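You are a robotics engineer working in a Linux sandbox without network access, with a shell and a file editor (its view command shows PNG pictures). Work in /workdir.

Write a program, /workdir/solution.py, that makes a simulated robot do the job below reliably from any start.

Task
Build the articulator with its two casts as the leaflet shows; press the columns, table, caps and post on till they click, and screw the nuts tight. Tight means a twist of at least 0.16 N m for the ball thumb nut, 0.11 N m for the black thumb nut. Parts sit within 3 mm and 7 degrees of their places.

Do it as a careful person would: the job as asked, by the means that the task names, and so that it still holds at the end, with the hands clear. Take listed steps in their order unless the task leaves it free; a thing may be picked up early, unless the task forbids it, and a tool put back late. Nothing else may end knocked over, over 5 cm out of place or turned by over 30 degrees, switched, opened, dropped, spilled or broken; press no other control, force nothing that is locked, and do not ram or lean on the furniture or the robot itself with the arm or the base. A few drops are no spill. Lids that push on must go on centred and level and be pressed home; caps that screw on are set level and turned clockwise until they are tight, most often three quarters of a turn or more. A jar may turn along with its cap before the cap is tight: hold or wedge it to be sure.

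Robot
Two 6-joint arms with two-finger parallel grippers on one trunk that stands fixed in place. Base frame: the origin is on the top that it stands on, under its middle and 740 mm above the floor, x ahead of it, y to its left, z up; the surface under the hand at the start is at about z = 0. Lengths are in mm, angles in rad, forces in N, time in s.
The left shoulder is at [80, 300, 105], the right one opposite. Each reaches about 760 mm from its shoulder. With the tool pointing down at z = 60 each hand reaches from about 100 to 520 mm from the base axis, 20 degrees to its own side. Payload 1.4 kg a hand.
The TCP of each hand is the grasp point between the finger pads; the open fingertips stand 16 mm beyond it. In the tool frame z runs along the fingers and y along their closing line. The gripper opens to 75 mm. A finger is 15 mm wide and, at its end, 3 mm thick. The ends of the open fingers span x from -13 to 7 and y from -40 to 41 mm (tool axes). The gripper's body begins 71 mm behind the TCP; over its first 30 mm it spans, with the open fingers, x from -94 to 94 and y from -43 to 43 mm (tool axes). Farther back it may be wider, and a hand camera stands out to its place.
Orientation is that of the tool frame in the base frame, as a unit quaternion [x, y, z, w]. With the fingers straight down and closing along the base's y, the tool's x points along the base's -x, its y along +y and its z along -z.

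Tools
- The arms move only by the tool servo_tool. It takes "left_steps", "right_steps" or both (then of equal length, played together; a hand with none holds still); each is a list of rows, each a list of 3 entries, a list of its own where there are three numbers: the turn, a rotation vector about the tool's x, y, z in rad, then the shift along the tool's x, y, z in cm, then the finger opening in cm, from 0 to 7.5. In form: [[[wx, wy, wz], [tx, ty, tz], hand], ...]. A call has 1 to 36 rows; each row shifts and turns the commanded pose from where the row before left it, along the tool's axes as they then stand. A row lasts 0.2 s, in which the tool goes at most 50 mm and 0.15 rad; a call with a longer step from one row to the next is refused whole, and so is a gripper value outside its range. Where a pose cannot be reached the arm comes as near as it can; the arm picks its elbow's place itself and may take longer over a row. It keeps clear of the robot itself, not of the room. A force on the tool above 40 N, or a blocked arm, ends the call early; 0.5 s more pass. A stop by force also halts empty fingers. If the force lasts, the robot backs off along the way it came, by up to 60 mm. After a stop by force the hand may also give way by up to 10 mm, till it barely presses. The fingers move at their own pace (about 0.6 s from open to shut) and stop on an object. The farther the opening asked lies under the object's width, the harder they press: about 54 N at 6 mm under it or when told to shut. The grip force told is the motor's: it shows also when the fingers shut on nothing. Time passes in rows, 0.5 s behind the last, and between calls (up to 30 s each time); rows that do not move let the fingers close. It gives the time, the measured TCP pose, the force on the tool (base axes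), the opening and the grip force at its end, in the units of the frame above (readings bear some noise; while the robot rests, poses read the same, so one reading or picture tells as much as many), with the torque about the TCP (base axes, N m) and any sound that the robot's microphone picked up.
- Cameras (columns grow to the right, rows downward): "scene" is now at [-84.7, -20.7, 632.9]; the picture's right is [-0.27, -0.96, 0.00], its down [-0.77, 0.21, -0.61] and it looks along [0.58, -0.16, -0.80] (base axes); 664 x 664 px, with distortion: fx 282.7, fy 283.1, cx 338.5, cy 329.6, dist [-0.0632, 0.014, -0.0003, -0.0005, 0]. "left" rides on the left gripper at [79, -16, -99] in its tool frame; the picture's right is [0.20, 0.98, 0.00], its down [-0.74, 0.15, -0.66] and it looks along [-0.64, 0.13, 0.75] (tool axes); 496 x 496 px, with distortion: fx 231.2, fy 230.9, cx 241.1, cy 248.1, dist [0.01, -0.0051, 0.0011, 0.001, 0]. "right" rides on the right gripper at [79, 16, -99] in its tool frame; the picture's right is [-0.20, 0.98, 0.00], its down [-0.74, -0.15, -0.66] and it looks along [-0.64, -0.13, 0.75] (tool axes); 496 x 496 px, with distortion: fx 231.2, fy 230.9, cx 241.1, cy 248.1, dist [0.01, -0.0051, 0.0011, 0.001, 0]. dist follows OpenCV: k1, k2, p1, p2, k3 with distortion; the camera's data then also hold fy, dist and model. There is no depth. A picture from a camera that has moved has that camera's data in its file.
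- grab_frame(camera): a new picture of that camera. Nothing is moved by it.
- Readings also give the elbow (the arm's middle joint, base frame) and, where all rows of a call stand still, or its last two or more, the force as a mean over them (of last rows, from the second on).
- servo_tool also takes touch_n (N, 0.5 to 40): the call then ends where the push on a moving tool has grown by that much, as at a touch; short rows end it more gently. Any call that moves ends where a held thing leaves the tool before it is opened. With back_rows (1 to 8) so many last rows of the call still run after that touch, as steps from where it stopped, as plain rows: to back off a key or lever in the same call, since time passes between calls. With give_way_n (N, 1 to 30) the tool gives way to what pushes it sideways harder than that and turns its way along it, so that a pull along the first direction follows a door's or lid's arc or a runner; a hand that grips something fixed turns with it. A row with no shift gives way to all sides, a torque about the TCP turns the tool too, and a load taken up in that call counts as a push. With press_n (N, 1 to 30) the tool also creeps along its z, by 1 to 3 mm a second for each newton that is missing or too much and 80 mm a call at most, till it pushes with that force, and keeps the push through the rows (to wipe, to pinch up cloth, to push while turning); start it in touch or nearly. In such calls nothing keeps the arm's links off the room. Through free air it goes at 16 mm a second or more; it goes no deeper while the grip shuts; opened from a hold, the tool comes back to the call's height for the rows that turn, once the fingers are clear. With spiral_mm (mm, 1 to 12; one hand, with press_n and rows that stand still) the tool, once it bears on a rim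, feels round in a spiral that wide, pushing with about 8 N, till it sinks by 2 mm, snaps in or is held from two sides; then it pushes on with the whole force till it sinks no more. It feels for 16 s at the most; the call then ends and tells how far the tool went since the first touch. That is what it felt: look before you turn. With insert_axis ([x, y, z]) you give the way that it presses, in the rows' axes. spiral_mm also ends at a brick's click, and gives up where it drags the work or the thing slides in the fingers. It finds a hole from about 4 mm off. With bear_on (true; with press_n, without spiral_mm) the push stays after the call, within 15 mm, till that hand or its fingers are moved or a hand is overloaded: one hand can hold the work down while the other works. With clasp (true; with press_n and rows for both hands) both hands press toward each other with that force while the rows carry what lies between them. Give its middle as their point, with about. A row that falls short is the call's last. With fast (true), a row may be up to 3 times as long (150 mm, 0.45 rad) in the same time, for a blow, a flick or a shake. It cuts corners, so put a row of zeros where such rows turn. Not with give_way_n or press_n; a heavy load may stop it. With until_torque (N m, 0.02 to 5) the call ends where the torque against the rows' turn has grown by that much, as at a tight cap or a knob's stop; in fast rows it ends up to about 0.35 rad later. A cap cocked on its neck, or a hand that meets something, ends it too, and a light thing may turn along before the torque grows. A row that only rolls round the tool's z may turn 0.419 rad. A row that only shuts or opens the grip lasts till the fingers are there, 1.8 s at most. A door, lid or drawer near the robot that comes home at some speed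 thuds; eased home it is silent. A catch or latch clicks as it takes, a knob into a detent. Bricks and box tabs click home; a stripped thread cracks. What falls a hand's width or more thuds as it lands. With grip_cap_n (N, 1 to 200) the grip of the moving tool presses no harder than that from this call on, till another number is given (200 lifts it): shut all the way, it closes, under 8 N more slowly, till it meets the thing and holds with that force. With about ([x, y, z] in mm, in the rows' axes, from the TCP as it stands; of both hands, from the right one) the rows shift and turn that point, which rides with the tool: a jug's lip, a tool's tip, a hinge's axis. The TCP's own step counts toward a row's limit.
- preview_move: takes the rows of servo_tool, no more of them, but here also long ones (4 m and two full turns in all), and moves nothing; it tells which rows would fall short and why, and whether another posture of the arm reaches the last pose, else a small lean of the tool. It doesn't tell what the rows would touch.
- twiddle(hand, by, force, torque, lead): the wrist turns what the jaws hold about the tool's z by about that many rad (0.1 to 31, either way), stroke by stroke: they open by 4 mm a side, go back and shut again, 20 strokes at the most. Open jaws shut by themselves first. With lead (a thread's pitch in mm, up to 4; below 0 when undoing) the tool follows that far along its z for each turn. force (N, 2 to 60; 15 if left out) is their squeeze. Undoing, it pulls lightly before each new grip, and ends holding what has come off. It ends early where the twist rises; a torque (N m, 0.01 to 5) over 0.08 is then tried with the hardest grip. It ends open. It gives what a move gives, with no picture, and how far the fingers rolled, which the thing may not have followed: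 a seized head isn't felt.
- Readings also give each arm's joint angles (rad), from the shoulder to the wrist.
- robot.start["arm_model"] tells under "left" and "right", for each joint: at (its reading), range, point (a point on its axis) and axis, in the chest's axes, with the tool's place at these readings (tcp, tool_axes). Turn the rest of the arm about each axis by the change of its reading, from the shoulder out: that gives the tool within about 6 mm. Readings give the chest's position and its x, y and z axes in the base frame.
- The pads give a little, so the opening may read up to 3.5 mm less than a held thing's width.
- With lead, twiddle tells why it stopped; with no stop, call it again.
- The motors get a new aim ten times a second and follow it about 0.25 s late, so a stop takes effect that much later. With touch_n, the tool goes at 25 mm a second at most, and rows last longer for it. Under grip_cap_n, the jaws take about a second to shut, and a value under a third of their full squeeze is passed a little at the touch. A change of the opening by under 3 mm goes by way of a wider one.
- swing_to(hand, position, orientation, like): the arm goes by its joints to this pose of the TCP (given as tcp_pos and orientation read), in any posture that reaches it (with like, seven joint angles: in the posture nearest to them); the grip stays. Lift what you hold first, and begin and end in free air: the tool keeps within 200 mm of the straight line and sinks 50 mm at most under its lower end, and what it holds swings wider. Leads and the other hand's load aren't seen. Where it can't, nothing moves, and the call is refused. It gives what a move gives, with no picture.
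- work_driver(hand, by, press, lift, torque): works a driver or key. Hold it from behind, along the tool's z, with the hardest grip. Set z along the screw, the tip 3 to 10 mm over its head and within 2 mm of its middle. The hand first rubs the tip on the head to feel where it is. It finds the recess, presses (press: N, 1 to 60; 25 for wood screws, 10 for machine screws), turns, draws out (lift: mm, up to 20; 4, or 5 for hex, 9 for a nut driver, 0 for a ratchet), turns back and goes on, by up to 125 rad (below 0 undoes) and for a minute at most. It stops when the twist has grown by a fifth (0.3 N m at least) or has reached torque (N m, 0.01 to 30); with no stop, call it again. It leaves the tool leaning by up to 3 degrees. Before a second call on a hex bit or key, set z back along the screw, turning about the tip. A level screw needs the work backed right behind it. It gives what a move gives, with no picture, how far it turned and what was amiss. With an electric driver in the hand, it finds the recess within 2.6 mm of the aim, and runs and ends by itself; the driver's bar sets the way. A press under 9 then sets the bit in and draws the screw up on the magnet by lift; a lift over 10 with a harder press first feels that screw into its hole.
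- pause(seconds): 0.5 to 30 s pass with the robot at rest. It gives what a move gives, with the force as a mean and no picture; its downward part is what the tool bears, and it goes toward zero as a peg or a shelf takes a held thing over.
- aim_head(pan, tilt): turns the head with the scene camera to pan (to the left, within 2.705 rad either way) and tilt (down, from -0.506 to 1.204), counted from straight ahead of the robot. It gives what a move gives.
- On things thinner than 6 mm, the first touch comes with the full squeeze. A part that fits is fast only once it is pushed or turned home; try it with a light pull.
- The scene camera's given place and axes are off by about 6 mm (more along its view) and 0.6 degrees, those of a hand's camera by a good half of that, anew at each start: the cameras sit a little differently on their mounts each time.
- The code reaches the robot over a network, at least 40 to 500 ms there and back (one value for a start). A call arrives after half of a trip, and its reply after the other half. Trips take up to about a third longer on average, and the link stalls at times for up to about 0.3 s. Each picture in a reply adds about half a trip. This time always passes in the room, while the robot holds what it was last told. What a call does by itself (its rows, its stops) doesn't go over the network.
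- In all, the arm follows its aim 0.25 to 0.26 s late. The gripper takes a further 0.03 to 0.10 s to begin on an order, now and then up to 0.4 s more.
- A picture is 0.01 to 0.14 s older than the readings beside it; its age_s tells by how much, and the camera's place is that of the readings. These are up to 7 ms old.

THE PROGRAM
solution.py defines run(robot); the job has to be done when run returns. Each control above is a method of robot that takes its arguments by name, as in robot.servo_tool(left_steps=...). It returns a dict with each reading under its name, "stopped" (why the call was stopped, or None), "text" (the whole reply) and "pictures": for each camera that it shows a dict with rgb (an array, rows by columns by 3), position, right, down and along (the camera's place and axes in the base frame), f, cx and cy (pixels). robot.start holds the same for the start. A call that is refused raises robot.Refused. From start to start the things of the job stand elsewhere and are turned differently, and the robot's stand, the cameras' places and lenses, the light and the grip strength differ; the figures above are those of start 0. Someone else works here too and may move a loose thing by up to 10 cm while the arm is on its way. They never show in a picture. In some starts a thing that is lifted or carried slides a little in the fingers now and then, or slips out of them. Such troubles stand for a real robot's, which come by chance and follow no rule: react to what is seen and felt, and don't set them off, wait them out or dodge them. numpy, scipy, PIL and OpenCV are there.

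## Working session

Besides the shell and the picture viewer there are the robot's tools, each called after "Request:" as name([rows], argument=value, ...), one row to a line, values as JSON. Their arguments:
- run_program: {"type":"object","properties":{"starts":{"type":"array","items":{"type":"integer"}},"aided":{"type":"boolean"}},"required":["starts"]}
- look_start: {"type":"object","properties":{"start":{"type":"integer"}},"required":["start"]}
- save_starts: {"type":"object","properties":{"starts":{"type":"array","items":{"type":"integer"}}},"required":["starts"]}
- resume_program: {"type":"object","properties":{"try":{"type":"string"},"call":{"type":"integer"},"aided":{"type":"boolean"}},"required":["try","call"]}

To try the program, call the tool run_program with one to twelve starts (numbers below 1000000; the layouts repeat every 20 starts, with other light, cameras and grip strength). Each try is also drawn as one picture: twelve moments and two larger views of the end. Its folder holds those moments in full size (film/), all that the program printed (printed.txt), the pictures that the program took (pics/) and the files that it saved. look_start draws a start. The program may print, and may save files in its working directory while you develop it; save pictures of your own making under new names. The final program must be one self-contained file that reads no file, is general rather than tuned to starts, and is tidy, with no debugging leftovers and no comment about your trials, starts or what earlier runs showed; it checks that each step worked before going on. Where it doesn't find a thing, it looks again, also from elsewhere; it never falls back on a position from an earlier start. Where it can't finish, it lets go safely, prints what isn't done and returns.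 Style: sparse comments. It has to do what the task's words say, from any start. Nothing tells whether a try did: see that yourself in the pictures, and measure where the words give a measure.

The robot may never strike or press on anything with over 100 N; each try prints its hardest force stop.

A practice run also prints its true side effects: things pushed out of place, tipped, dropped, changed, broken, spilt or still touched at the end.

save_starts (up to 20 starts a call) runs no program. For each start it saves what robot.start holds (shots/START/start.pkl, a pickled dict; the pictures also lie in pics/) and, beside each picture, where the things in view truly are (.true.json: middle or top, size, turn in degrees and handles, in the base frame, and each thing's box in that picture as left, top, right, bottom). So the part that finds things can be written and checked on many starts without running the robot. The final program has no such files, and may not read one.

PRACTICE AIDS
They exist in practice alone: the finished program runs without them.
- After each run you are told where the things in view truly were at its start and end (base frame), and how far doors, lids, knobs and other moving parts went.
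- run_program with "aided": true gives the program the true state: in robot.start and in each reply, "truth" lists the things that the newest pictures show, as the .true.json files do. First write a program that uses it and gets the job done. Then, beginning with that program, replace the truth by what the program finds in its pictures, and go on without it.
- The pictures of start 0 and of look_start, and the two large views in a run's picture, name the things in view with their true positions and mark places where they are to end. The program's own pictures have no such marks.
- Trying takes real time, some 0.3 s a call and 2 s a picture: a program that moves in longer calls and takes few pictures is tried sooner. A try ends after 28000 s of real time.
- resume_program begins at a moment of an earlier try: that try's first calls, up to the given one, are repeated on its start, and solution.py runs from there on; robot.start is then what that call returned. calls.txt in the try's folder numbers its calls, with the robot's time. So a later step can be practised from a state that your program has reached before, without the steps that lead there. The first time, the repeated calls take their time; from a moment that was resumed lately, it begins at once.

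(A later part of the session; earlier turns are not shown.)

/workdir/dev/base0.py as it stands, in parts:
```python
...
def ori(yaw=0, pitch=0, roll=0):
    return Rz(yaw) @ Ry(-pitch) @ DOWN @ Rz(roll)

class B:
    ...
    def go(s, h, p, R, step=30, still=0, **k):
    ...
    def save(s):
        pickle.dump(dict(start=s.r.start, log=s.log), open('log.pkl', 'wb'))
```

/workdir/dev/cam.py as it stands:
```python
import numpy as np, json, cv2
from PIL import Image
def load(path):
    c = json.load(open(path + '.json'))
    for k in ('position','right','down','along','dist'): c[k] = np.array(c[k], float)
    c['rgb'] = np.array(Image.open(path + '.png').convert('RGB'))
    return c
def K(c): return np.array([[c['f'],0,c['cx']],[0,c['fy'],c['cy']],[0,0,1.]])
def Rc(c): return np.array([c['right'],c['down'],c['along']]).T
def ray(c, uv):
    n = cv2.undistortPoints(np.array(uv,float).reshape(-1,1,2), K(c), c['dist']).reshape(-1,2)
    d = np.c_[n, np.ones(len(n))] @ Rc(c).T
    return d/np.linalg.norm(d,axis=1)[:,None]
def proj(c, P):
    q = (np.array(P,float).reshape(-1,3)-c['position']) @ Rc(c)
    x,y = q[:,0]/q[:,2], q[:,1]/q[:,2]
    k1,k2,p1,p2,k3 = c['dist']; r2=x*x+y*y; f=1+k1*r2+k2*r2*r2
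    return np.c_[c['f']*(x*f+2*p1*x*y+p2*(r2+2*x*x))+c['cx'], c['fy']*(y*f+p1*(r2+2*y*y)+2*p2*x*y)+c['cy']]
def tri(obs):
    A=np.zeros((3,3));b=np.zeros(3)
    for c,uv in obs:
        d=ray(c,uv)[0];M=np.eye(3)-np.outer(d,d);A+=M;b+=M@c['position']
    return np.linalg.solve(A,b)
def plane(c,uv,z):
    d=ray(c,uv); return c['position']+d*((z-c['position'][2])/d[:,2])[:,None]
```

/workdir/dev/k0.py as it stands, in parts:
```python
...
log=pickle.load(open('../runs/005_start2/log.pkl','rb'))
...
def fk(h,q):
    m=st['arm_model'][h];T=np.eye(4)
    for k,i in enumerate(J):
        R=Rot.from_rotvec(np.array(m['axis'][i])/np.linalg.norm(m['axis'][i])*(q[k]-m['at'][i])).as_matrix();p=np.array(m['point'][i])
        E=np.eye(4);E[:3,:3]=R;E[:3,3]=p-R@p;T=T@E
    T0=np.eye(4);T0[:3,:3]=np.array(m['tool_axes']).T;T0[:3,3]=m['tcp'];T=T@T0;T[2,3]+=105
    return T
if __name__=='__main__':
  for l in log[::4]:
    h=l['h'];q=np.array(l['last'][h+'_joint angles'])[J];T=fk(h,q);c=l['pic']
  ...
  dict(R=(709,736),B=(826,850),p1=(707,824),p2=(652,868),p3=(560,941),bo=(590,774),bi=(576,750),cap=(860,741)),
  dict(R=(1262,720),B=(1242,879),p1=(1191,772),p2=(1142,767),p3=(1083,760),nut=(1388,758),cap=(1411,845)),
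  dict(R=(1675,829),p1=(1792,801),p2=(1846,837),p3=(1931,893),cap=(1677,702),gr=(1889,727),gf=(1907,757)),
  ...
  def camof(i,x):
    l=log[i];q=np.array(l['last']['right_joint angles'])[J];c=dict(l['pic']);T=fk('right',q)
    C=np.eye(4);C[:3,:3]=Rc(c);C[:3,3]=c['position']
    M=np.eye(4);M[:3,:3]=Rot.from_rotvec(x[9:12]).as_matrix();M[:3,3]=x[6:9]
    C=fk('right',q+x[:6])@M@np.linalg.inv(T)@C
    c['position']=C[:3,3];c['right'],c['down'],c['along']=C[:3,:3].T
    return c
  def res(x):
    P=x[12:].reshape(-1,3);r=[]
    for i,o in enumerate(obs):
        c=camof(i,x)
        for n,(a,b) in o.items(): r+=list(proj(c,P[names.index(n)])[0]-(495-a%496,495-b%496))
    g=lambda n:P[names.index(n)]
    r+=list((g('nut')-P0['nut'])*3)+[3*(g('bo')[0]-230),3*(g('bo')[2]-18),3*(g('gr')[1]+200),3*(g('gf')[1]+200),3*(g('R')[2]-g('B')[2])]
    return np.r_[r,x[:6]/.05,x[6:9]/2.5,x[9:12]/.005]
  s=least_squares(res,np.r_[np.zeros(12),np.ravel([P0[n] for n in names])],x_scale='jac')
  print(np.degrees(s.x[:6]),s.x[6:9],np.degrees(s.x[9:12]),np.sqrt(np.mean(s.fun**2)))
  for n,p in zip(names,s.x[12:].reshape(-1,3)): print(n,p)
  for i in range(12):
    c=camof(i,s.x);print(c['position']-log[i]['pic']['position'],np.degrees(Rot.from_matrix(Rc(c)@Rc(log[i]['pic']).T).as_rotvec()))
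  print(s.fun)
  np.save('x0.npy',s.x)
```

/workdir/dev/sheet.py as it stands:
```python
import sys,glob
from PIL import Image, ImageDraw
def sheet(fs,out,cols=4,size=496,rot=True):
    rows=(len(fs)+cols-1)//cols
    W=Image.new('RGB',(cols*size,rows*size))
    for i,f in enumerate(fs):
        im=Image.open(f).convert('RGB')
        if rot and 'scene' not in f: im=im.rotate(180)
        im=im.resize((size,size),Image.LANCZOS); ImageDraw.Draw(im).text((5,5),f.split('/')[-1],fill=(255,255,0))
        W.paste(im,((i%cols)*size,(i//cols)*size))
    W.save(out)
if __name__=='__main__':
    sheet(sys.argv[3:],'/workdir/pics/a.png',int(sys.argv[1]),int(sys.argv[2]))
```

Request:
run_program(starts=[2])

```text
start 2: the program ran to its end; ended at 76 s after 77 calls; force stops 0; side effects: none; picture: runs/006_start2/film.png
truly, at the start (base frame, mm): cross bar middle [230.0, 55.0, 13.0], turned -90.0 degrees; green mounting plate middle [225.0, -200.0, 16.0], turned -90.0 degrees; yellow lower cast middle [230.0, -297.0, 28.0], turned -90.0 degrees; pink wax bite middle [327.0, 60.0, 14.0], turned -90.0 degrees; blue upper cast middle [230.0, -394.0, 32.0], turned -90.0 degrees; orange mounting plate middle [320.0, -240.0, 22.0], turned -90.0 degrees; upper frame middle [372.0, -360.0, 21.0], turned -90.0 degrees; yellow lock pin middle [415.0, -170.0, 37.0], turned -90.0 degrees; yellow lock pin middle [415.0, -210.0, 37.0], turned -90.0 degrees; incisal pin middle [416.0, -248.0, 73.0], turned -90.0 degrees; red column middle [420.0, 155.0, 51.0], turned -90.0 degrees; blue column middle [420.0, 220.0, 51.0], turned -90.0 degrees; ball thumb nut middle [360.0, 155.0, 24.0], turned -90.0 degrees; ball thumb nut middle [360.0, 220.0, 24.0], turned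 -90.0 degrees; incisal table middle [300.0, 155.0, 14.0], turned -90.0 degrees; black thumb nut middle [405.0, -50.0, 15.0], turned -90.0 degrees
truly, at the end (base frame, mm): cross bar middle [230.0, 55.0, 13.0], turned -90.0 degrees; green mounting plate middle [225.0, -200.0, 16.0], turned -90.0 degrees; yellow lower cast middle [230.0, -297.0, 28.0], turned -90.0 degrees; pink wax bite middle [327.0, 60.0, 14.0], turned -90.0 degrees; blue upper cast middle [230.0, -394.0, 32.0], turned -90.0 degrees; orange mounting plate middle [320.0, -240.0, 22.0], turned -90.0 degrees; upper frame middle [372.0, -360.0, 21.0], turned -90.0 degrees; yellow lock pin middle [415.0, -170.0, 37.0], turned -90.0 degrees; yellow lock pin middle [415.0, -210.0, 37.0], turned -90.0 degrees; incisal pin middle [416.0, -248.0, 73.0], turned -90.0 degrees; red column middle [420.0, 155.0, 51.0], turned -90.0 degrees; blue column middle [420.0, 220.0, 51.0], turned -90.0 degrees; ball thumb nut middle [360.0, 155.0, 24.0], turned -90.0 degrees; ball thumb nut middle [360.0, 220.0, 24.0], turned -90.0 degrees; incisal table middle [300.0, 155.0, 14.0], turned -90.0 degrees; black thumb nut middle [405.0, -50.0, 15.0], turned -90.0 degrees
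-2.2] 5.9 48.3 []
r [270.  -81.5  90. ] err [ 0.3 -0.9  0.1] [0.   0.   0.34] [0.5, 0.1, -0.3] 5.9 49.1 []
r [270. -82.  90.] err [ 0.3 -0.4  0.1] [0.   0.   0.34] [0.9, 0.2, 0.8] 5.9 49.8 []
r [270.  -82.5  90. ] err [0.3 0.1 0.1] [0.   0.   0.34] [-0.9, -0.3, 0.1] 5.9 50.6 []
r [270. -83.  90.] err [ 0.1 -0.2 -0.3] [-0.11  0.11  0.23] [2.6, 2.4, 1.2] 5.9 51.4 []
r [270. -84.  90.] err [0.1 0.3 0.2] [0.   0.11 0.11] [2.9, 2.8, 1.2] 5.9 52.1 []
r [270. -85.  90.] err [-0.3  0.  -0.2] [-0.11  0.23  0.  ] [4.7, 4.2, 0.7] 5.9 52.9 []
r [270.  -85.   90.5] err [-0.5  0.1 -0.6] [-0.11  0.23  0.11] [1.6, 3.3, -0.6] 5.9 53.7 []
r [270. -85.  91.] err [-0.5  0.1 -1. ] [-0.11  0.23  0.11] [1.9, 3.2, -0.6] 5.9 54.4 []
r [270.  -85.   91.5] err [ 0.   0.2 -0.4] [0.   0.11 0.  ] [3.5, 2.4, -0.9] 5.9 55.2 []
r [270. -85.  92.] err [-0.2 -0.2 -0.6] [0. 0. 0.] [3.0, 2.6, 0.8] 5.9 56.0 []
r [270. -85.  93.] err [ 0.8  0.2 -0.1] [0. 0. 0.] [-2.2, -0.9, -1.1] 5.9 56.7 []
r [270. -85.  94.] err [ 0.3  0.3 -0.7] [0. 0. 0.] [2.6, 2.5, 0.5] 5.9 57.5 []
r [270.  -85.   93.5] err [ 0.3  0.3 -0.2] [0. 0. 0.] [2.6, 2.5, 0.5] 5.9 58.2 []
r [270. -85.  93.] err [0.3 0.5 0.1] [0. 0. 0.] [-1.3, -1.3, -1.9] 5.9 59.0 []
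r [270.  -85.   92.5] err [0.3 0.5 0.6] [0. 0. 0.] [-1.8, -1.5, -1.1] 5.9 59.8 []
r [270. -85.  92.] err [ 1.  -0.2  0.7] [ 0.    0.   -0.11] [0.4, 1.4, 0.8] 5.9 60.5 []
r [270. -85.  91.] err [ 0.8 -0.1  0.8] [ 0.    0.   -0.11] [-0.6, 0.0, 2.5] 5.9 61.3 []
r [270. -85.  90.] err [ 0.6 -0.1  0.6] [0. 0. 0.] [-0.7, -1.1, 1.9] 5.9 62.1 []
wall 99.87162590026855
r [270. -85.  90.] err [ 0.5 -0.1  0.6] [0. 0. 0.] [-0.8, -0.6, 1.7] 5.9 62.8 []
r [270. -85.  87.] err [0.  0.  1.6] [0. 0. 0.] [-0.2, 0.1, 2.1] 5.9 63.6 []
r [270. -85.  84.] err [-0.5 -0.5  1. ] [0.   0.11 0.  ] [0.8, 1.3, 1.0] 5.9 64.3 []
r [270. -85.  81.] err [ 0.4 -0.5  1.3] [ 0.    0.   -0.11] [-0.2, 0.4, 1.9] 5.9 65.1 []
r [270. -85.  78.] err [-0.3 -0.6  1.3] [0. 0. 0.] [-0.3, 0.1, 2.1] 5.9 65.9 []
r [270. -85.  75.] err [ 0.  -0.3  0.5] [0.   0.11 0.  ] [1.8, 2.5, 1.4] 5.9 66.7 []
r [270. -85.  72.] err [-0.1 -0.5  0.7] [ 0.    0.11 -0.11] [0.1, 0.6, 1.0] 5.9 67.4 []
r [270. -85.  69.] err [-0.2 -0.6  1.1] [ 0.    0.11 -0.11] [0.6, 0.6, 1.9] 5.9 68.2 []
r [270. -85.  69.] err [-0.3 -0.7  1. ] [-0.11  0.11 -0.11] [0.3, 0.6, 1.9] 5.9 70.9 []
r [270. -85.  90.] err [ 0.7  0.2 -1.9] [0.   0.11 0.  ] [-0.9, -0.5, -2.9] 5.9 73.7 []
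r [270. -85.  69.] err [-0.3 -0.3  1.3] [0. 0. 0.] [-0.8, 0.0, 2.1] 5.9 76.5 []
```

```bash
cd /workdir; cat runs/006_start2/printed.txt; python3 dev/sheet.py 4 496 $(ls runs/006_start2/pics/*.png | sed -n '4,20p')
```

```text
r [ 300 -200  150] err [0.8 0.1 0.9] [0.23 0.23 0.46] [5.1, 1.2, 1.5] 75.2 1.4 []
r [270 -70 150] err [-1.1 -0.3  0.8] [0.34 0.34 0.34] [-4.5, -4.7, -3.0] 75.2 3.0 []
l [300 250 200] err [ 0.   2.2 -1.7] [0.38 0.19 0.58] [2.0, 1.7, 2.1] 74.9 4.8 []
l [250 110 270] err [ 1.2  2.3 -0.9] [0.27 0.18 0.64] [-0.6, 0.1, -2.6] 74.9 7.1 []
r [270 -70 150] err [-1.  -0.1  0.6] [0.46 0.23 0.34] [-1.2, -1.8, -0.6] 75.2 7.9 []
r [270 -70 150] err [-0.6 -0.1  0.3] [ 0.21  0.09 -0.23] [0.6, -0.3, 0.7] 75.2 9.7 []
r [270 -70 150] err [ 0.  -0.8 -0.2] [-0.08  0.08 -0.4 ] [-1.5, -2.7, -1.5] 75.2 11.7 []
r [270 -70 150] err [ 0.6 -0.8 -0.6] [-0.17  0.19 -0.65] [2.8, 4.6, 1.8] 75.2 13.6 []
r [270 -70 150] err [-0.2  0.3 -0.5] [-0.17  0.19  0.44] [2.5, 3.0, 1.8] 75.2 18.8 []
l [300 280 200] err [-3.  -0.6  2.5] [-0.03 -0.02 -0.38] [0.5, 0.0, 3.4] 74.9 21.3 []
r [330 -85  60] err [-1.7  0.   1. ] [-0.11  0.   -0.46] [-5.3, -3.4, -0.8] 75.2 23.1 []
r [270 -85  60] err [-1.2  0.3  0.1] [-0.23  0.23  0.11] [2.7, 2.7, -0.4] 75.2 24.6 []
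r [270 -85  60] err [-1.4  0.2  0. ] [-0.23  0.23  0.11] [0.2, 0.1, -0.6] 59.9 26.3 []
r [270 -85  60] err [-0.9  0.3 -0.2] [-0.11  0.11  0.11] [1.1, 0.8, -0.1] 45.0 27.9 []
r [270 -85  60] err [-0.9  0.3 -0.3] [-0.11  0.11  0.11] [0.5, -0.7, 0.3] 30.0 29.4 []
r [270 -85  60] err [-1.   0.3 -0.3] [-0.11  0.11  0.11] [0.6, 0.6, -0.4] 14.9 31.1 []
r [270 -85  60] err [-1.   0.4 -0.3] [-0.11  0.11  0.11] [-0.4, -0.5, 0.0] 5.9 32.7 []
wall 59.01414608955383
r [270. -85.  90.] err [ 0.3  0.7 -0.7] [-0.23  0.34  0.11] [-2.0, -1.6, -3.3] 5.9 33.6 []
r [270. -85.  90.] err [ 0.8  0.9 -0.2] [-0.11  0.23  0.11] [-1.0, -1.2, -1.8] 5.9 34.4 []
r [270.5 -85.   90. ] err [ 0.4  0.9 -0.2] [-0.11  0.23  0.11] [-1.1, -0.7, -1.7] 5.9 35.1 []
r [271. -85.  90.] err [-0.1  0.9 -0.1] [-0.11  0.11  0.11] [0.2, 0.6, -1.4] 5.9 35.9 []
r [271.5 -85.   90. ] err [-0.6  0.9 -0.1] [-0.11  0.11  0.11] [-0.3, -0.9, -0.9] 5.9 36.6 []
r [272. -85.  90.] err [-0.1  0.9  0.2] [ 0.    0.   -0.11] [3.4, 4.0, 1.9] 5.9 37.4 []
r [273. -85.  90.] err [-0.8  0.6  0.1] [ 0.    0.11 -0.11] [-3.7, -0.9, -1.4] 5.9 38.2 []
r [274. -85.  90.] err [-0.3  0.2  0.1] [ 0.    0.   -0.23] [-2.8, -2.6, -0.6] 5.9 38.9 []
r [273.5 -85.   90. ] err [-0.1  0.   0. ] [ 0.    0.   -0.23] [1.7, 1.5, 1.1] 5.9 39.7 []
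r [273. -85.  90.] err [0.4 0.  0. ] [ 0.    0.11 -0.23] [1.4, 2.2, 1.0] 5.9 40.5 []
r [272.5 -85.   90. ] err [ 0.   0.7 -0.2] [-0.11  0.11 -0.11] [2.5, 2.0, 1.6] 5.9 41.2 []
r [272. -85.  90.] err [ 0.1 -0.4 -0.7] [-0.11  0.23 -0.11] [4.3, 3.3, 0.7] 5.9 42.0 []
r [271. -85.  90.] err [ 0.2  0.  -0.1] [-0.11  0.23  0.  ] [3.7, 2.7, 0.8] 5.9 42.8 []
r [270. -85.  90.] err [-0.4 -0.1 -0.8] [-0.23  0.34  0.11] [-0.6, -1.6, -1.7] 5.9 43.7 []
r [270.  -84.5  90. ] err [-0.2 -0.5 -0.6] [-0.23  0.23  0.11] [0.6, -0.2, -0.8] 5.9 44.5 []
r [270. -84.  90.] err [-0.2 -0.9 -0.5] [-0.11  0.23  0.11] [0.3, -0.5, -2.2] 5.9 45.3 []
r [270.  -83.5  90. ] err [-0.2 -0.9 -0.3] [-0.11  0.23  0.23] [-0.1, -1.0, -1.7] 5.9 46.0 []
r [270. -83.  90.] err [-0.3 -1.1 -0.4] [-0.11  0.23  0.23] [-0.1, -0.2, -1.2] 5.9 46.8 []
r [270. -82.  90.] err [ 0.2 -0.7  0.7] [0.   0.   0.34] [-2.8, -2.9, -1.0] 5.9 47.5 []
r [270. -81.  90.] err [ 0.1 -1.3  0. ] [0.   0.11 0.34] [-4.7, -4.9, -2.2] 5.9 48.3 []
r [270.  -81.5  90. ] err [ 0.3 -0.9  0.1] [0.   0.   0.34] [0.5, 0.1, -0.3] 5.9 49.1 []
r [270. -82.  90.] err [ 0.3 -0.4  0.1] [0.   0.   0.34] [0.9, 0.2, 0.8] 5.9 49.8 []
r [270.  -82.5  90. ] err [0.3 0.1 0.1] [0.   0.   0.34] [-0.9, -0.3, 0.1] 5.9 50.6 []
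r [270. -83.  90.] err [ 0.1 -0.2 -0.3] [-0.11  0.11  0.23] [2.6, 2.4, 1.2] 5.9 51.4 []
r [270. -84.  90.] err [0.1 0.3 0.2] [0.   0.11 0.11] [2.9, 2.8, 1.2] 5.9 52.1 []
r [270. -85.  90.] err [-0.3  0.  -0.2] [-0.11  0.23  0.  ] [4.7, 4.2, 0.7] 5.9 52.9 []
r [270.  -85.   90.5] err [-0.5  0.1 -0.6] [-0.11  0.23  0.11] [1.6, 3.3, -0.6] 5.9 53.7 []
r [270. -85.  91.] err [-0.5  0.1 -1. ] [-0.11  0.23  0.11] [1.9, 3.2, -0.6] 5.9 54.4 []
r [270.  -85.   91.5] err [ 0.   0.2 -0.4] [0.   0.11 0.  ] [3.5, 2.4, -0.9] 5.9 55.2 []
r [270. -85.  92.] err [-0.2 -0.2 -0.6] [0. 0. 0.] [3.0, 2.6, 0.8] 5.9 56.0 []
r [270. -85.  93.] err [ 0.8  0.2 -0.1] [0. 0. 0.] [-2.2, -0.9, -1.1] 5.9 56.7 []
r [270. -85.  94.] err [ 0.3  0.3 -0.7] [0. 0. 0.] [2.6, 2.5, 0.5] 5.9 57.5 []
r [270.  -85.   93.5] err [ 0.3  0.3 -0.2] [0. 0. 0.] [2.6, 2.5, 0.5] 5.9 58.2 []
r [270. -85.  93.] err [0.3 0.5 0.1] [0. 0. 0.] [-1.3, -1.3, -1.9] 5.9 59.0 []
r [270.  -85.   92.5] err [0.3 0.5 0.6] [0. 0. 0.] [-1.8, -1.5, -1.1] 5.9 59.8 []
r [270. -85.  92.] err [ 1.  -0.2  0.7] [ 0.    0.   -0.11] [0.4, 1.4, 0.8] 5.9 60.5 []
r [270. -85.  91.] err [ 0.8 -0.1  0.8] [ 0.    0.   -0.11] [-0.6, 0.0, 2.5] 5.9 61.3 []
r [270. -85.  90.] err [ 0.6 -0.1  0.6] [0. 0. 0.] [-0.7, -1.1, 1.9] 5.9 62.1 []
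wall 99.87162590026855
r [270. -85.  90.] err [ 0.5 -0.1  0.6] [0. 0. 0.] [-0.8, -0.6, 1.7] 5.9 62.8 []
r [270. -85.  87.] err [0.  0.  1.6] [0. 0. 0.] [-0.2, 0.1, 2.1] 5.9 63.6 []
r [270. -85.  84.] err [-0.5 -0.5  1. ] [0.   0.11 0.  ] [0.8, 1.3, 1.0] 5.9 64.3 []
r [270. -85.  81.] err [ 0.4 -0.5  1.3] [ 0.    0.   -0.11] [-0.2, 0.4, 1.9] 5.9 65.1 []
r [270. -85.  78.] err [-0.3 -0.6  1.3] [0. 0. 0.] [-0.3, 0.1, 2.1] 5.9 65.9 []
r [270. -85.  75.] err [ 0.  -0.3  0.5] [0.   0.11 0.  ] [1.8, 2.5, 1.4] 5.9 66.7 []
r [270. -85.  72.] err [-0.1 -0.5  0.7] [ 0.    0.11 -0.11] [0.1, 0.6, 1.0] 5.9 67.4 []
r [270. -85.  69.] err [-0.2 -0.6  1.1] [ 0.    0.11 -0.11] [0.6, 0.6, 1.9] 5.9 68.2 []
r [270. -85.  69.] err [-0.3 -0.7  1. ] [-0.11  0.11 -0.11] [0.3, 0.6, 1.9] 5.9 70.9 []
r [270. -85.  90.] err [ 0.7  0.2 -1.9] [0.   0.11 0.  ] [-0.9, -0.5, -2.9] 5.9 73.7 []
r [270. -85.  69.] err [-0.3 -0.3  1.3] [0. 0. 0.] [-0.8, 0.0, 2.1] 5.9 76.5 []
```

View /workdir/pics/a.png

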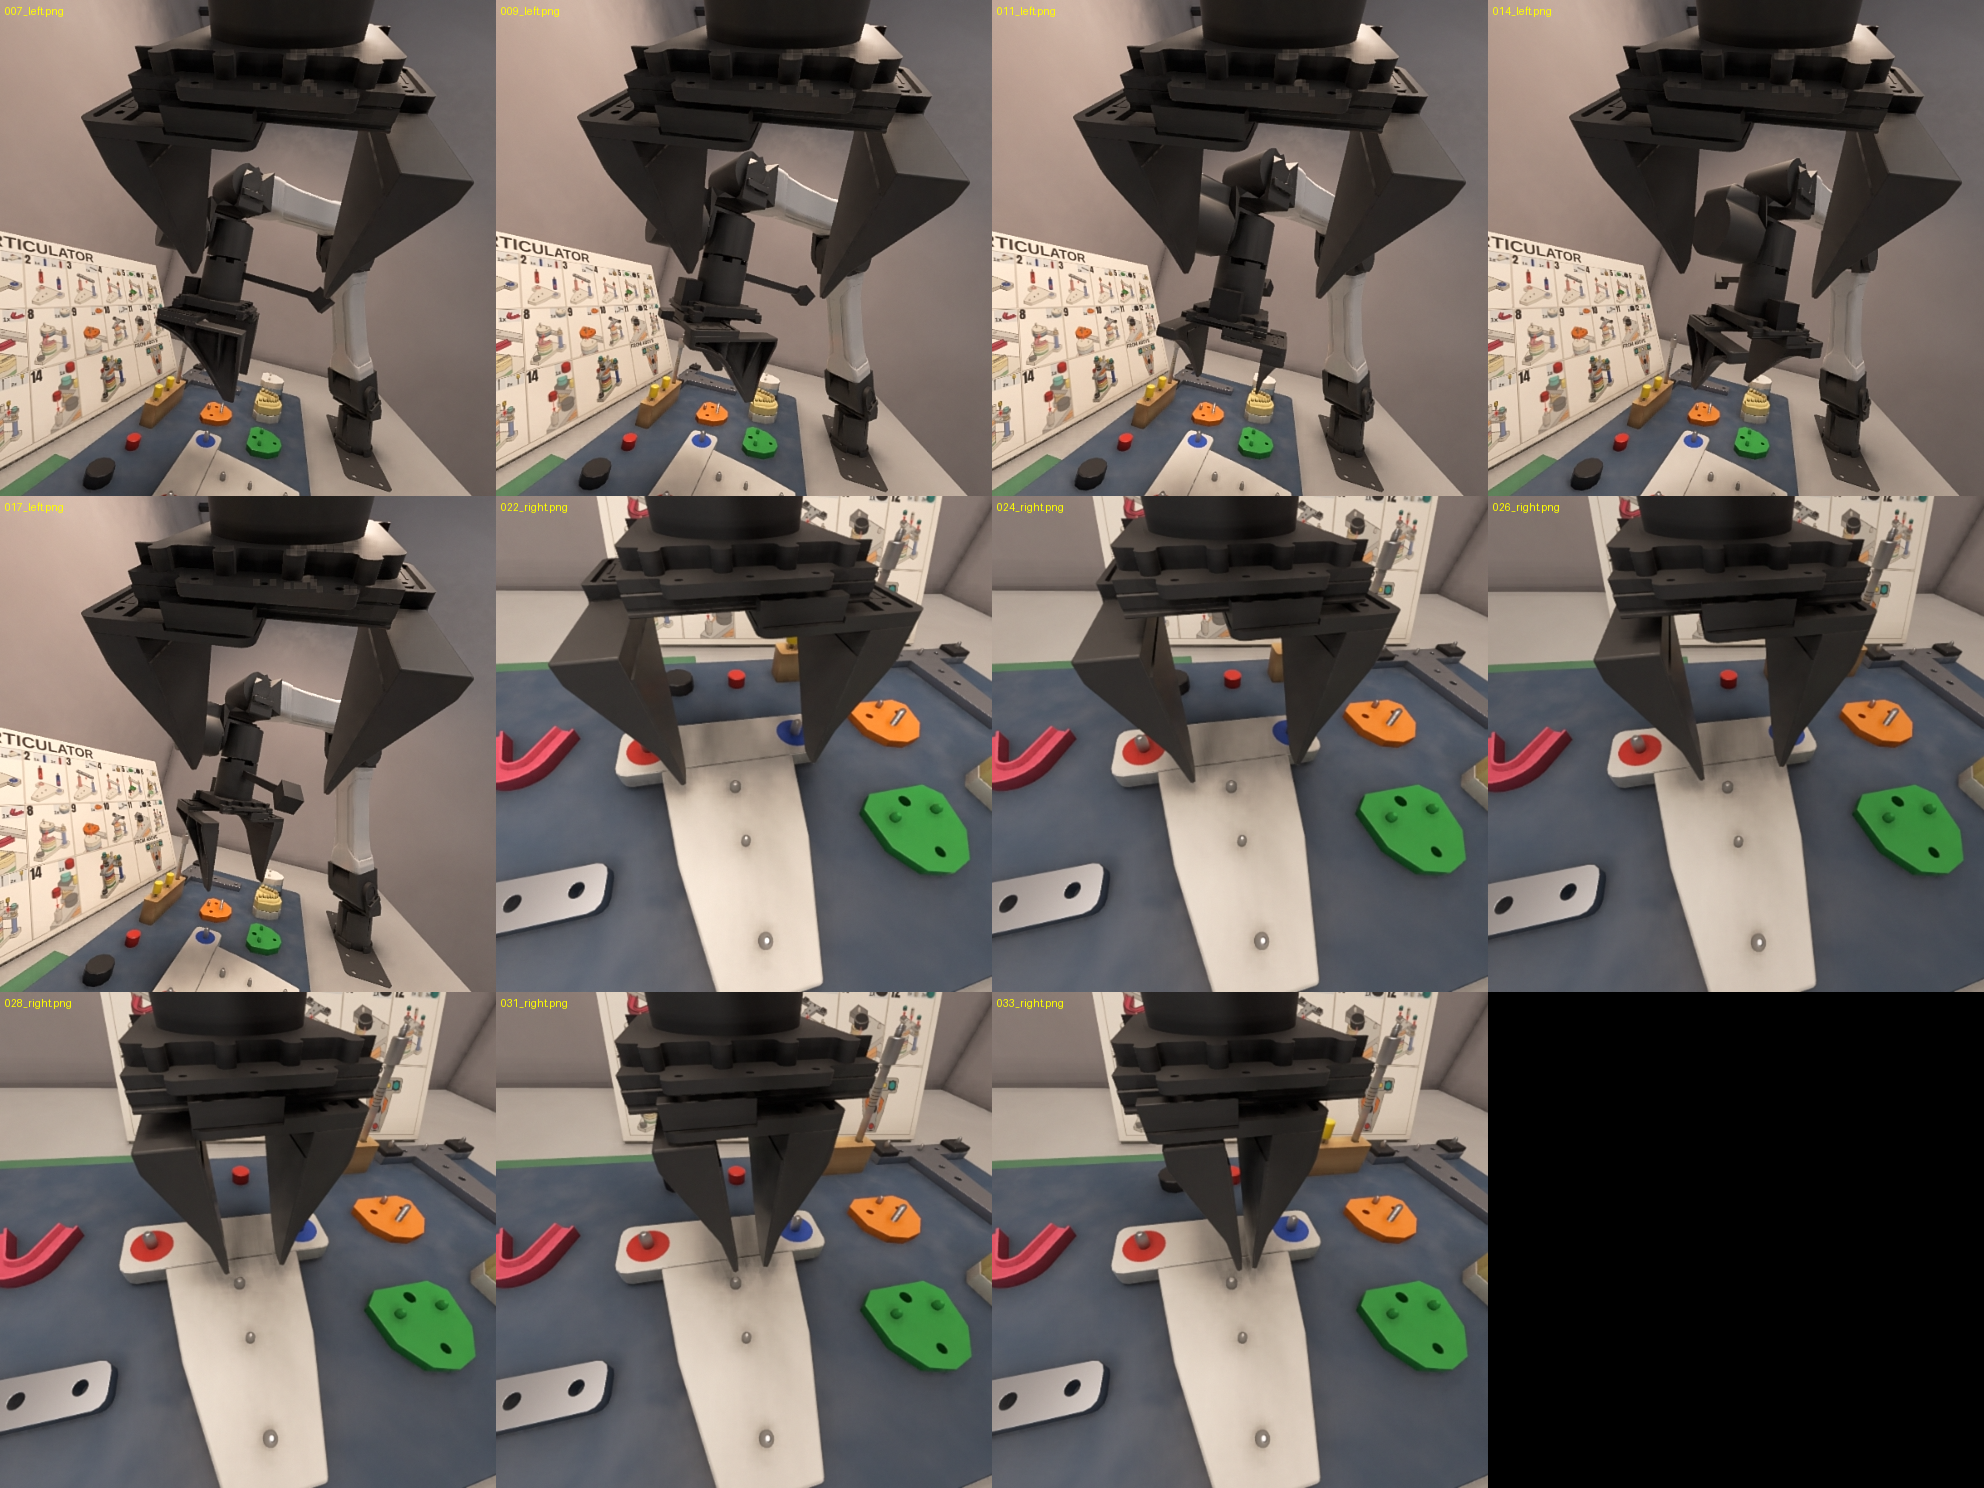

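```bash
cd /workdir/dev; python3 - <<'EOF'
import re
s=open('k0.py').read()
s=s.replace("C=fk('right',q+x[:6])@M","C=fk('right',q+x[:6]+x[45+6*i:51+6*i])@M").replace("P=x[12:].reshape(-1,3);r=[]","P=x[12:45].reshape(-1,3);r=[]")
s=s.replace("x[9:12]/.005]","x[9:12]/.005,x[45:]/.008]").replace("for n in names])],x_scale","for n in names]),np.zeros(72)],loss='soft_l1',x_scale").replace("s.x[12:].reshape","s.x[12:45].reshape")
s=s.replace("  print(s.fun)","  print(np.degrees(s.x[45:]).reshape(-1,6));print(s.fun[:150]);pickle.dump([camof(i,s.x) for i in range(12)],open('c12.pkl','wb'))")
s=s.replace("for l in log[::4]:","for l in log[:0]:")
open('k1.py','w').write(s)
EOF
python3 k1.py
```

```text
[-0.19  0.72 -0.81  1.87  2.44  0.85] [1.86 0.2  0.45] [0.1  0.23 0.01] 1.3182759245160331
R [309.82 -28.43  25.57]
B [ 308.85 -140.63   25.54]
p1 [266.98 -84.32  28.78]
p2 [232.85 -84.03  28.14]
p3 [190.66 -83.76  28.07]
cap [ 404.15 -110.51   20.87]
nut [405.04 -50.13  22.02]
gr [ 241.15 -199.93   15.98]
gf [ 206.89 -199.96   14.93]
bo [229.88   2.28  17.98]
bi [230.19  29.68  18.01]
[-1.41 -1.05  1.06] [-2.8   0.21 -0.98]
[ 0.33 -1.73 -0.25] [-2.81  0.03 -1.04]
[ 0.83 -1.37 -1.38] [-3.03  0.07 -1.07]
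[ 0.65 -1.73 -2.35] [-3.17 -0.13 -1.01]
[ 1.81 -3.7  -5.63] [-3.05 -0.64 -1.43]
[-0.31 -3.46  3.63] [-3.15 -0.72 -0.95]
[ 0.97 -6.02  5.77] [-3.37 -1.1  -1.12]
[ 1.13 -0.63 -5.24] [-3.    0.12 -0.88]
[-0.59 -1.74 -1.64] [-2.78  0.43 -1.78]
[-0.57 -0.82  0.97] [-2.95  0.95 -1.05]
[-0.18 -0.63  0.5 ] [-3.06  0.99 -1.21]
[-1.21 -4.64  6.09] [-3.52 -0.1  -1.02]
[[ 0.17 -0.33 -0.21  0.19 -0.17  0.13]
 [-0.04 -0.23 -0.18  0.09 -0.14 -0.03]
 [-0.06 -0.01 -0.17  0.17 -0.1  -0.01]
 [-0.06 -0.05  0.1   0.08 -0.01 -0.04]
 [ 0.01  0.14  0.48 -0.06  0.05 -0.14]
 [-0.01 -0.08 -0.05 -0.07  0.12 -0.08]
 [-0.14  0.09  0.05 -0.05  0.3   0.  ]
 [ 0.21 -0.09 -0.    0.04  0.08  0.09]
 [ 0.07  0.28 -0.08 -0.21 -0.08  0.03]
 [ 0.06  0.05 -0.03 -0.06 -0.08  0.08]
 [-0.04  0.21  0.01 -0.03 -0.11  0.17]
 [-0.17  0.01  0.17 -0.05  0.22 -0.18]]
[ -0.33  -0.02  -0.37   0.46   0.58  -0.34   0.47  -0.07  -0.04   0.04   0.19   0.29  -0.47  -0.06   0.42   0.08   0.1    0.18   0.26   0.31  -0.4   -0.16
  -0.22  -0.46  -0.14   0.07   0.11   0.51   0.1    0.28  -0.06  -0.3   -0.05  -0.29   0.34  -0.09  -0.18  -0.11  -0.29   0.04  -0.16   0.18   0.05   0.31
  -0.1   -0.38  -0.03   0.81  -0.1   -0.27  -5.05  -0.67   0.82   0.22   0.38  -0.2    0.55  -0.05   0.    -0.08   0.18  -0.15  -0.33   0.22  -0.59  -0.39
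   0.29   0.28  -0.19   0.57   0.38  -0.93   0.19   0.28   0.13  -0.09   0.52  -0.13  -0.12   0.14   0.54   0.25   0.12  -0.07  -0.41  -0.5   -0.07   0.45
  -0.31   0.18  -0.09  -0.13   0.11  -0.7    0.22   0.09   0.05  -0.46   0.03   0.09  -0.1    0.18  -0.28   0.04  -0.14   0.36  -0.22  -0.3   -0.5    0.33
   0.09   0.01   0.41  -0.38   0.17   0.61   8.27  -6.18 -15.81   4.07  -0.16   0.24   0.96  -0.49  -0.3    0.    -0.16  -0.24   0.1    0.16   0.11   0.29
   0.05  -0.21  -0.17  -0.26  -0.43  -0.28   0.5    0.27  -0.04   0.12   0.19   0.07   0.13  -0.12  -0.82  -0.28   0.64  -0.17]
```

```bash
cd /workdir/dev; sed -i 's/,nut=(1388,758),cap=(1411,845)//' k1.py; python3 k1.py | head -12; cat > ortho.py <<'EOF'
from cam import *
import pickle
from PIL import ImageDraw
def ortho(c,cx,cy,z,w,h,S=6,grid=10):
    X,Y=np.meshgrid(cx+h/2-np.arange(int(h*S))/S,cy+w/2-np.arange(int(w*S))/S,indexing='ij')
    uv=proj(c,np.c_[X.ravel(),Y.ravel(),np.full(X.size,z)]).reshape(*X.shape,2).astype(np.float32)
    im=cv2.remap(c['rgb'],uv[...,0],uv[...,1],cv2.INTER_CUBIC)
    im=Image.fromarray(im);d=ImageDraw.Draw(im)
    for a in range(-200,201,grid):
        for b in range(-200,201,grid):
            u,v=(w/2-b)*S,(h/2-a)*S
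            d.line([u-2,v,u+2,v],fill=(0,255,255));d.line([u,v-2,u,v+2],fill=(0,255,255))
        d.text((2,(h/2-a)*S-5),str(a),fill=(255,255,0));d.text(((w/2-a)*S-6,2),str(a),fill=(255,255,0))
    return im
def tile(ims,cols,out='/workdir/pics/a.png'):
    w=max(i.width for i in ims);h=max(i.height for i in ims)
    W=Image.new('RGB',(w*cols,h*((len(ims)+cols-1)//cols)))
    for k,i in enumerate(ims): W.paste(i,(k%cols*w,k//cols*h))
    W.save(out)
EOF
python3 - <<'EOF'
from ortho import *
from k0 import log,fk,J,Rot
x=np.load('x0.npy')
def camof(i):
    l=log[i];q=np.array(l['last']['right_joint angles'])[J];c=dict(l['pic']);T=fk('right',q)
    C=np.eye(4);C[:3,:3]=Rc(c);C[:3,3]=c['position']
    M=np.eye(4);M[:3,:3]=Rot.from_rotvec(x[9:12]).as_matrix();M[:3,3]=x[6:9]
    C=fk('right',q+x[:6]+(x[45+6*i:51+6*i] if i<12 else 0))@M@np.linalg.inv(T)@C
    c['position']=C[:3,3];c['right'],c['down'],c['along']=C[:3,:3].T
    return c
tile([ortho(camof(7),260,-85,26,160,180,4),ortho(camof(9),225,-200,16,80,80,8),ortho(camof(13),230,-297,34,80,80,8),ortho(camof(17),230,-394,47,80,80,8),ortho(camof(25),320,-240,16,80,80,8),ortho(camof(24),371,-360,18,160,160,4)],3)
EOF
```

```text
[-0.23  0.72 -0.7   1.73  2.33  0.78] [ 1.87 -0.05  0.48] [0.09 0.12 0.01] 1.3220695501912725
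R [309.66 -28.64  25.49]
B [ 308.61 -140.58   25.46]
p1 [266.94 -84.44  28.62]
p2 [232.86 -84.14  27.93]
p3 [190.73 -83.86  27.81]
cap [ 403.42 -110.3    21.28]
nut [405.06 -50.15  22.02]
gr [ 241.23 -199.92   15.54]
gf [ 207.   -199.96   14.45]
bo [229.85   2.11  17.98]
bi [230.13  29.46  18.08]
```

View /workdir/pics/a.png

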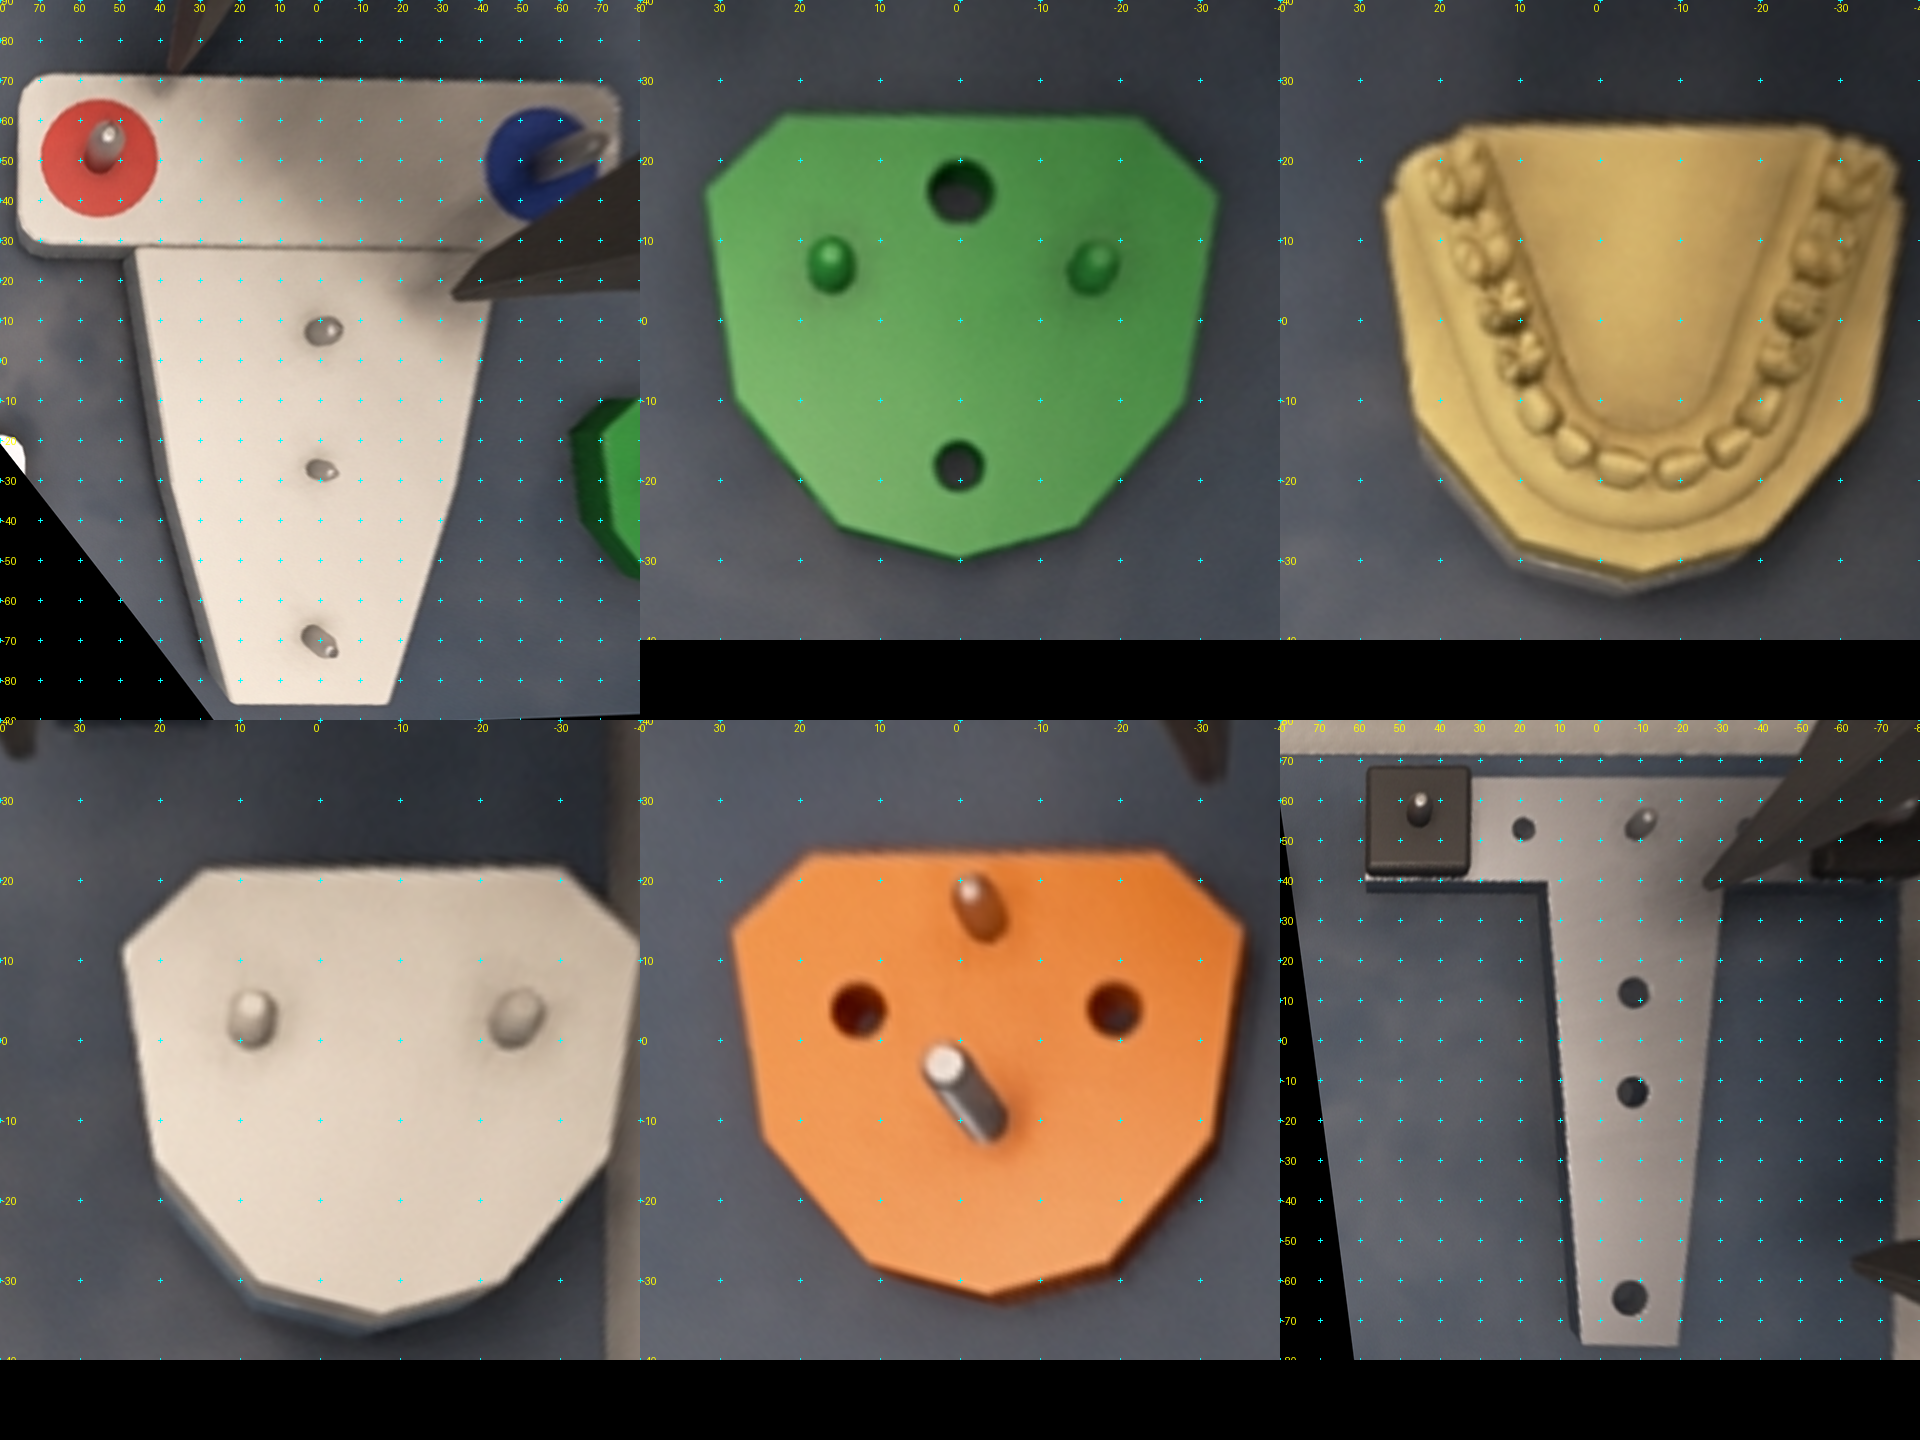

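```bash
cd /workdir; cat dev/base0.py > solution.py; cat >> solution.py <<'EOF'

def run(robot):
    b = B(robot)
    def shot(h, p, yaw, pitch):
        b.go(h, p, ori(yaw, pitch)); b.shot(h)
    b.go('right', [400, -220, 190], ori(0, 20))
    b.go('right', [330, -100, 190], ori(0, 20))
    for p, yaw, pitch in [([420, -100, 80], 0, 30), ([470, -100, 100], -20, 50), ([400, -90, 90], -60, 20), ([330, -85, 90], 0, 50), ([300, -110, 90], 0, 50), ([290, -200, 95], 0, 50),
        ([300, -300, 105], 0, 45), ([290, -394, 110], 0, 45), ([420, -400, 95], 0, 45), ([480, -420, 90], 0, 30), ([300, -350, 190], 0, 30), ([480, -230, 200], 0, 35),
        ([300, -100, 190], 0, 30), ([300, 30, 80], 40, 40), ([340, 60, 70], 60, 30), ([240, 70, 50], 90, 0), ([260, 20, 50], 30, 0)]:
        shot('right', p, yaw, pitch)
    b.go('right', [260, -150, 150], ori(0, 0))
    b.go('right', [220, -330, 150], ori(0, 0))
    for p, yaw, pitch in [
        ([450, 190, 170], 0, 25), ([400, 190, 150], 0, 10), ([330, 190, 130], 0, 0), ([320, 190, 70], 0, 0), ([280, 190, 60], 0, 0), ([240, 190, 70], -60, 0), ([290, 190, 70], 50, 0),
        ([300, 190, 100], 0, 50), ([330, 190, 100], 0, 40), ([340, 190, 150], 0, 40), ([440, 190, 160], 0, 50), ([330, 100, 130], -30, 0),
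        ([370, 60, 50], 0, 0), ([327, 40, 50], -70, 0), ([340, 60, 50], 40, 0), ([260, 55, 50], 0, 0), ([230, 55, 50], -70, 0), ([290, 0, 70], -50, 0), ([300, -70, 90], -50, 30)]:
        shot('left', p, yaw, pitch)
    b.go('left', [300, 100, 170], ori(0, 20))
    b.go('left', [220, 380, 150], ori(0, 0))
    b.shot('scene')
    b.save()
EOF
```

```text
(no output)
```

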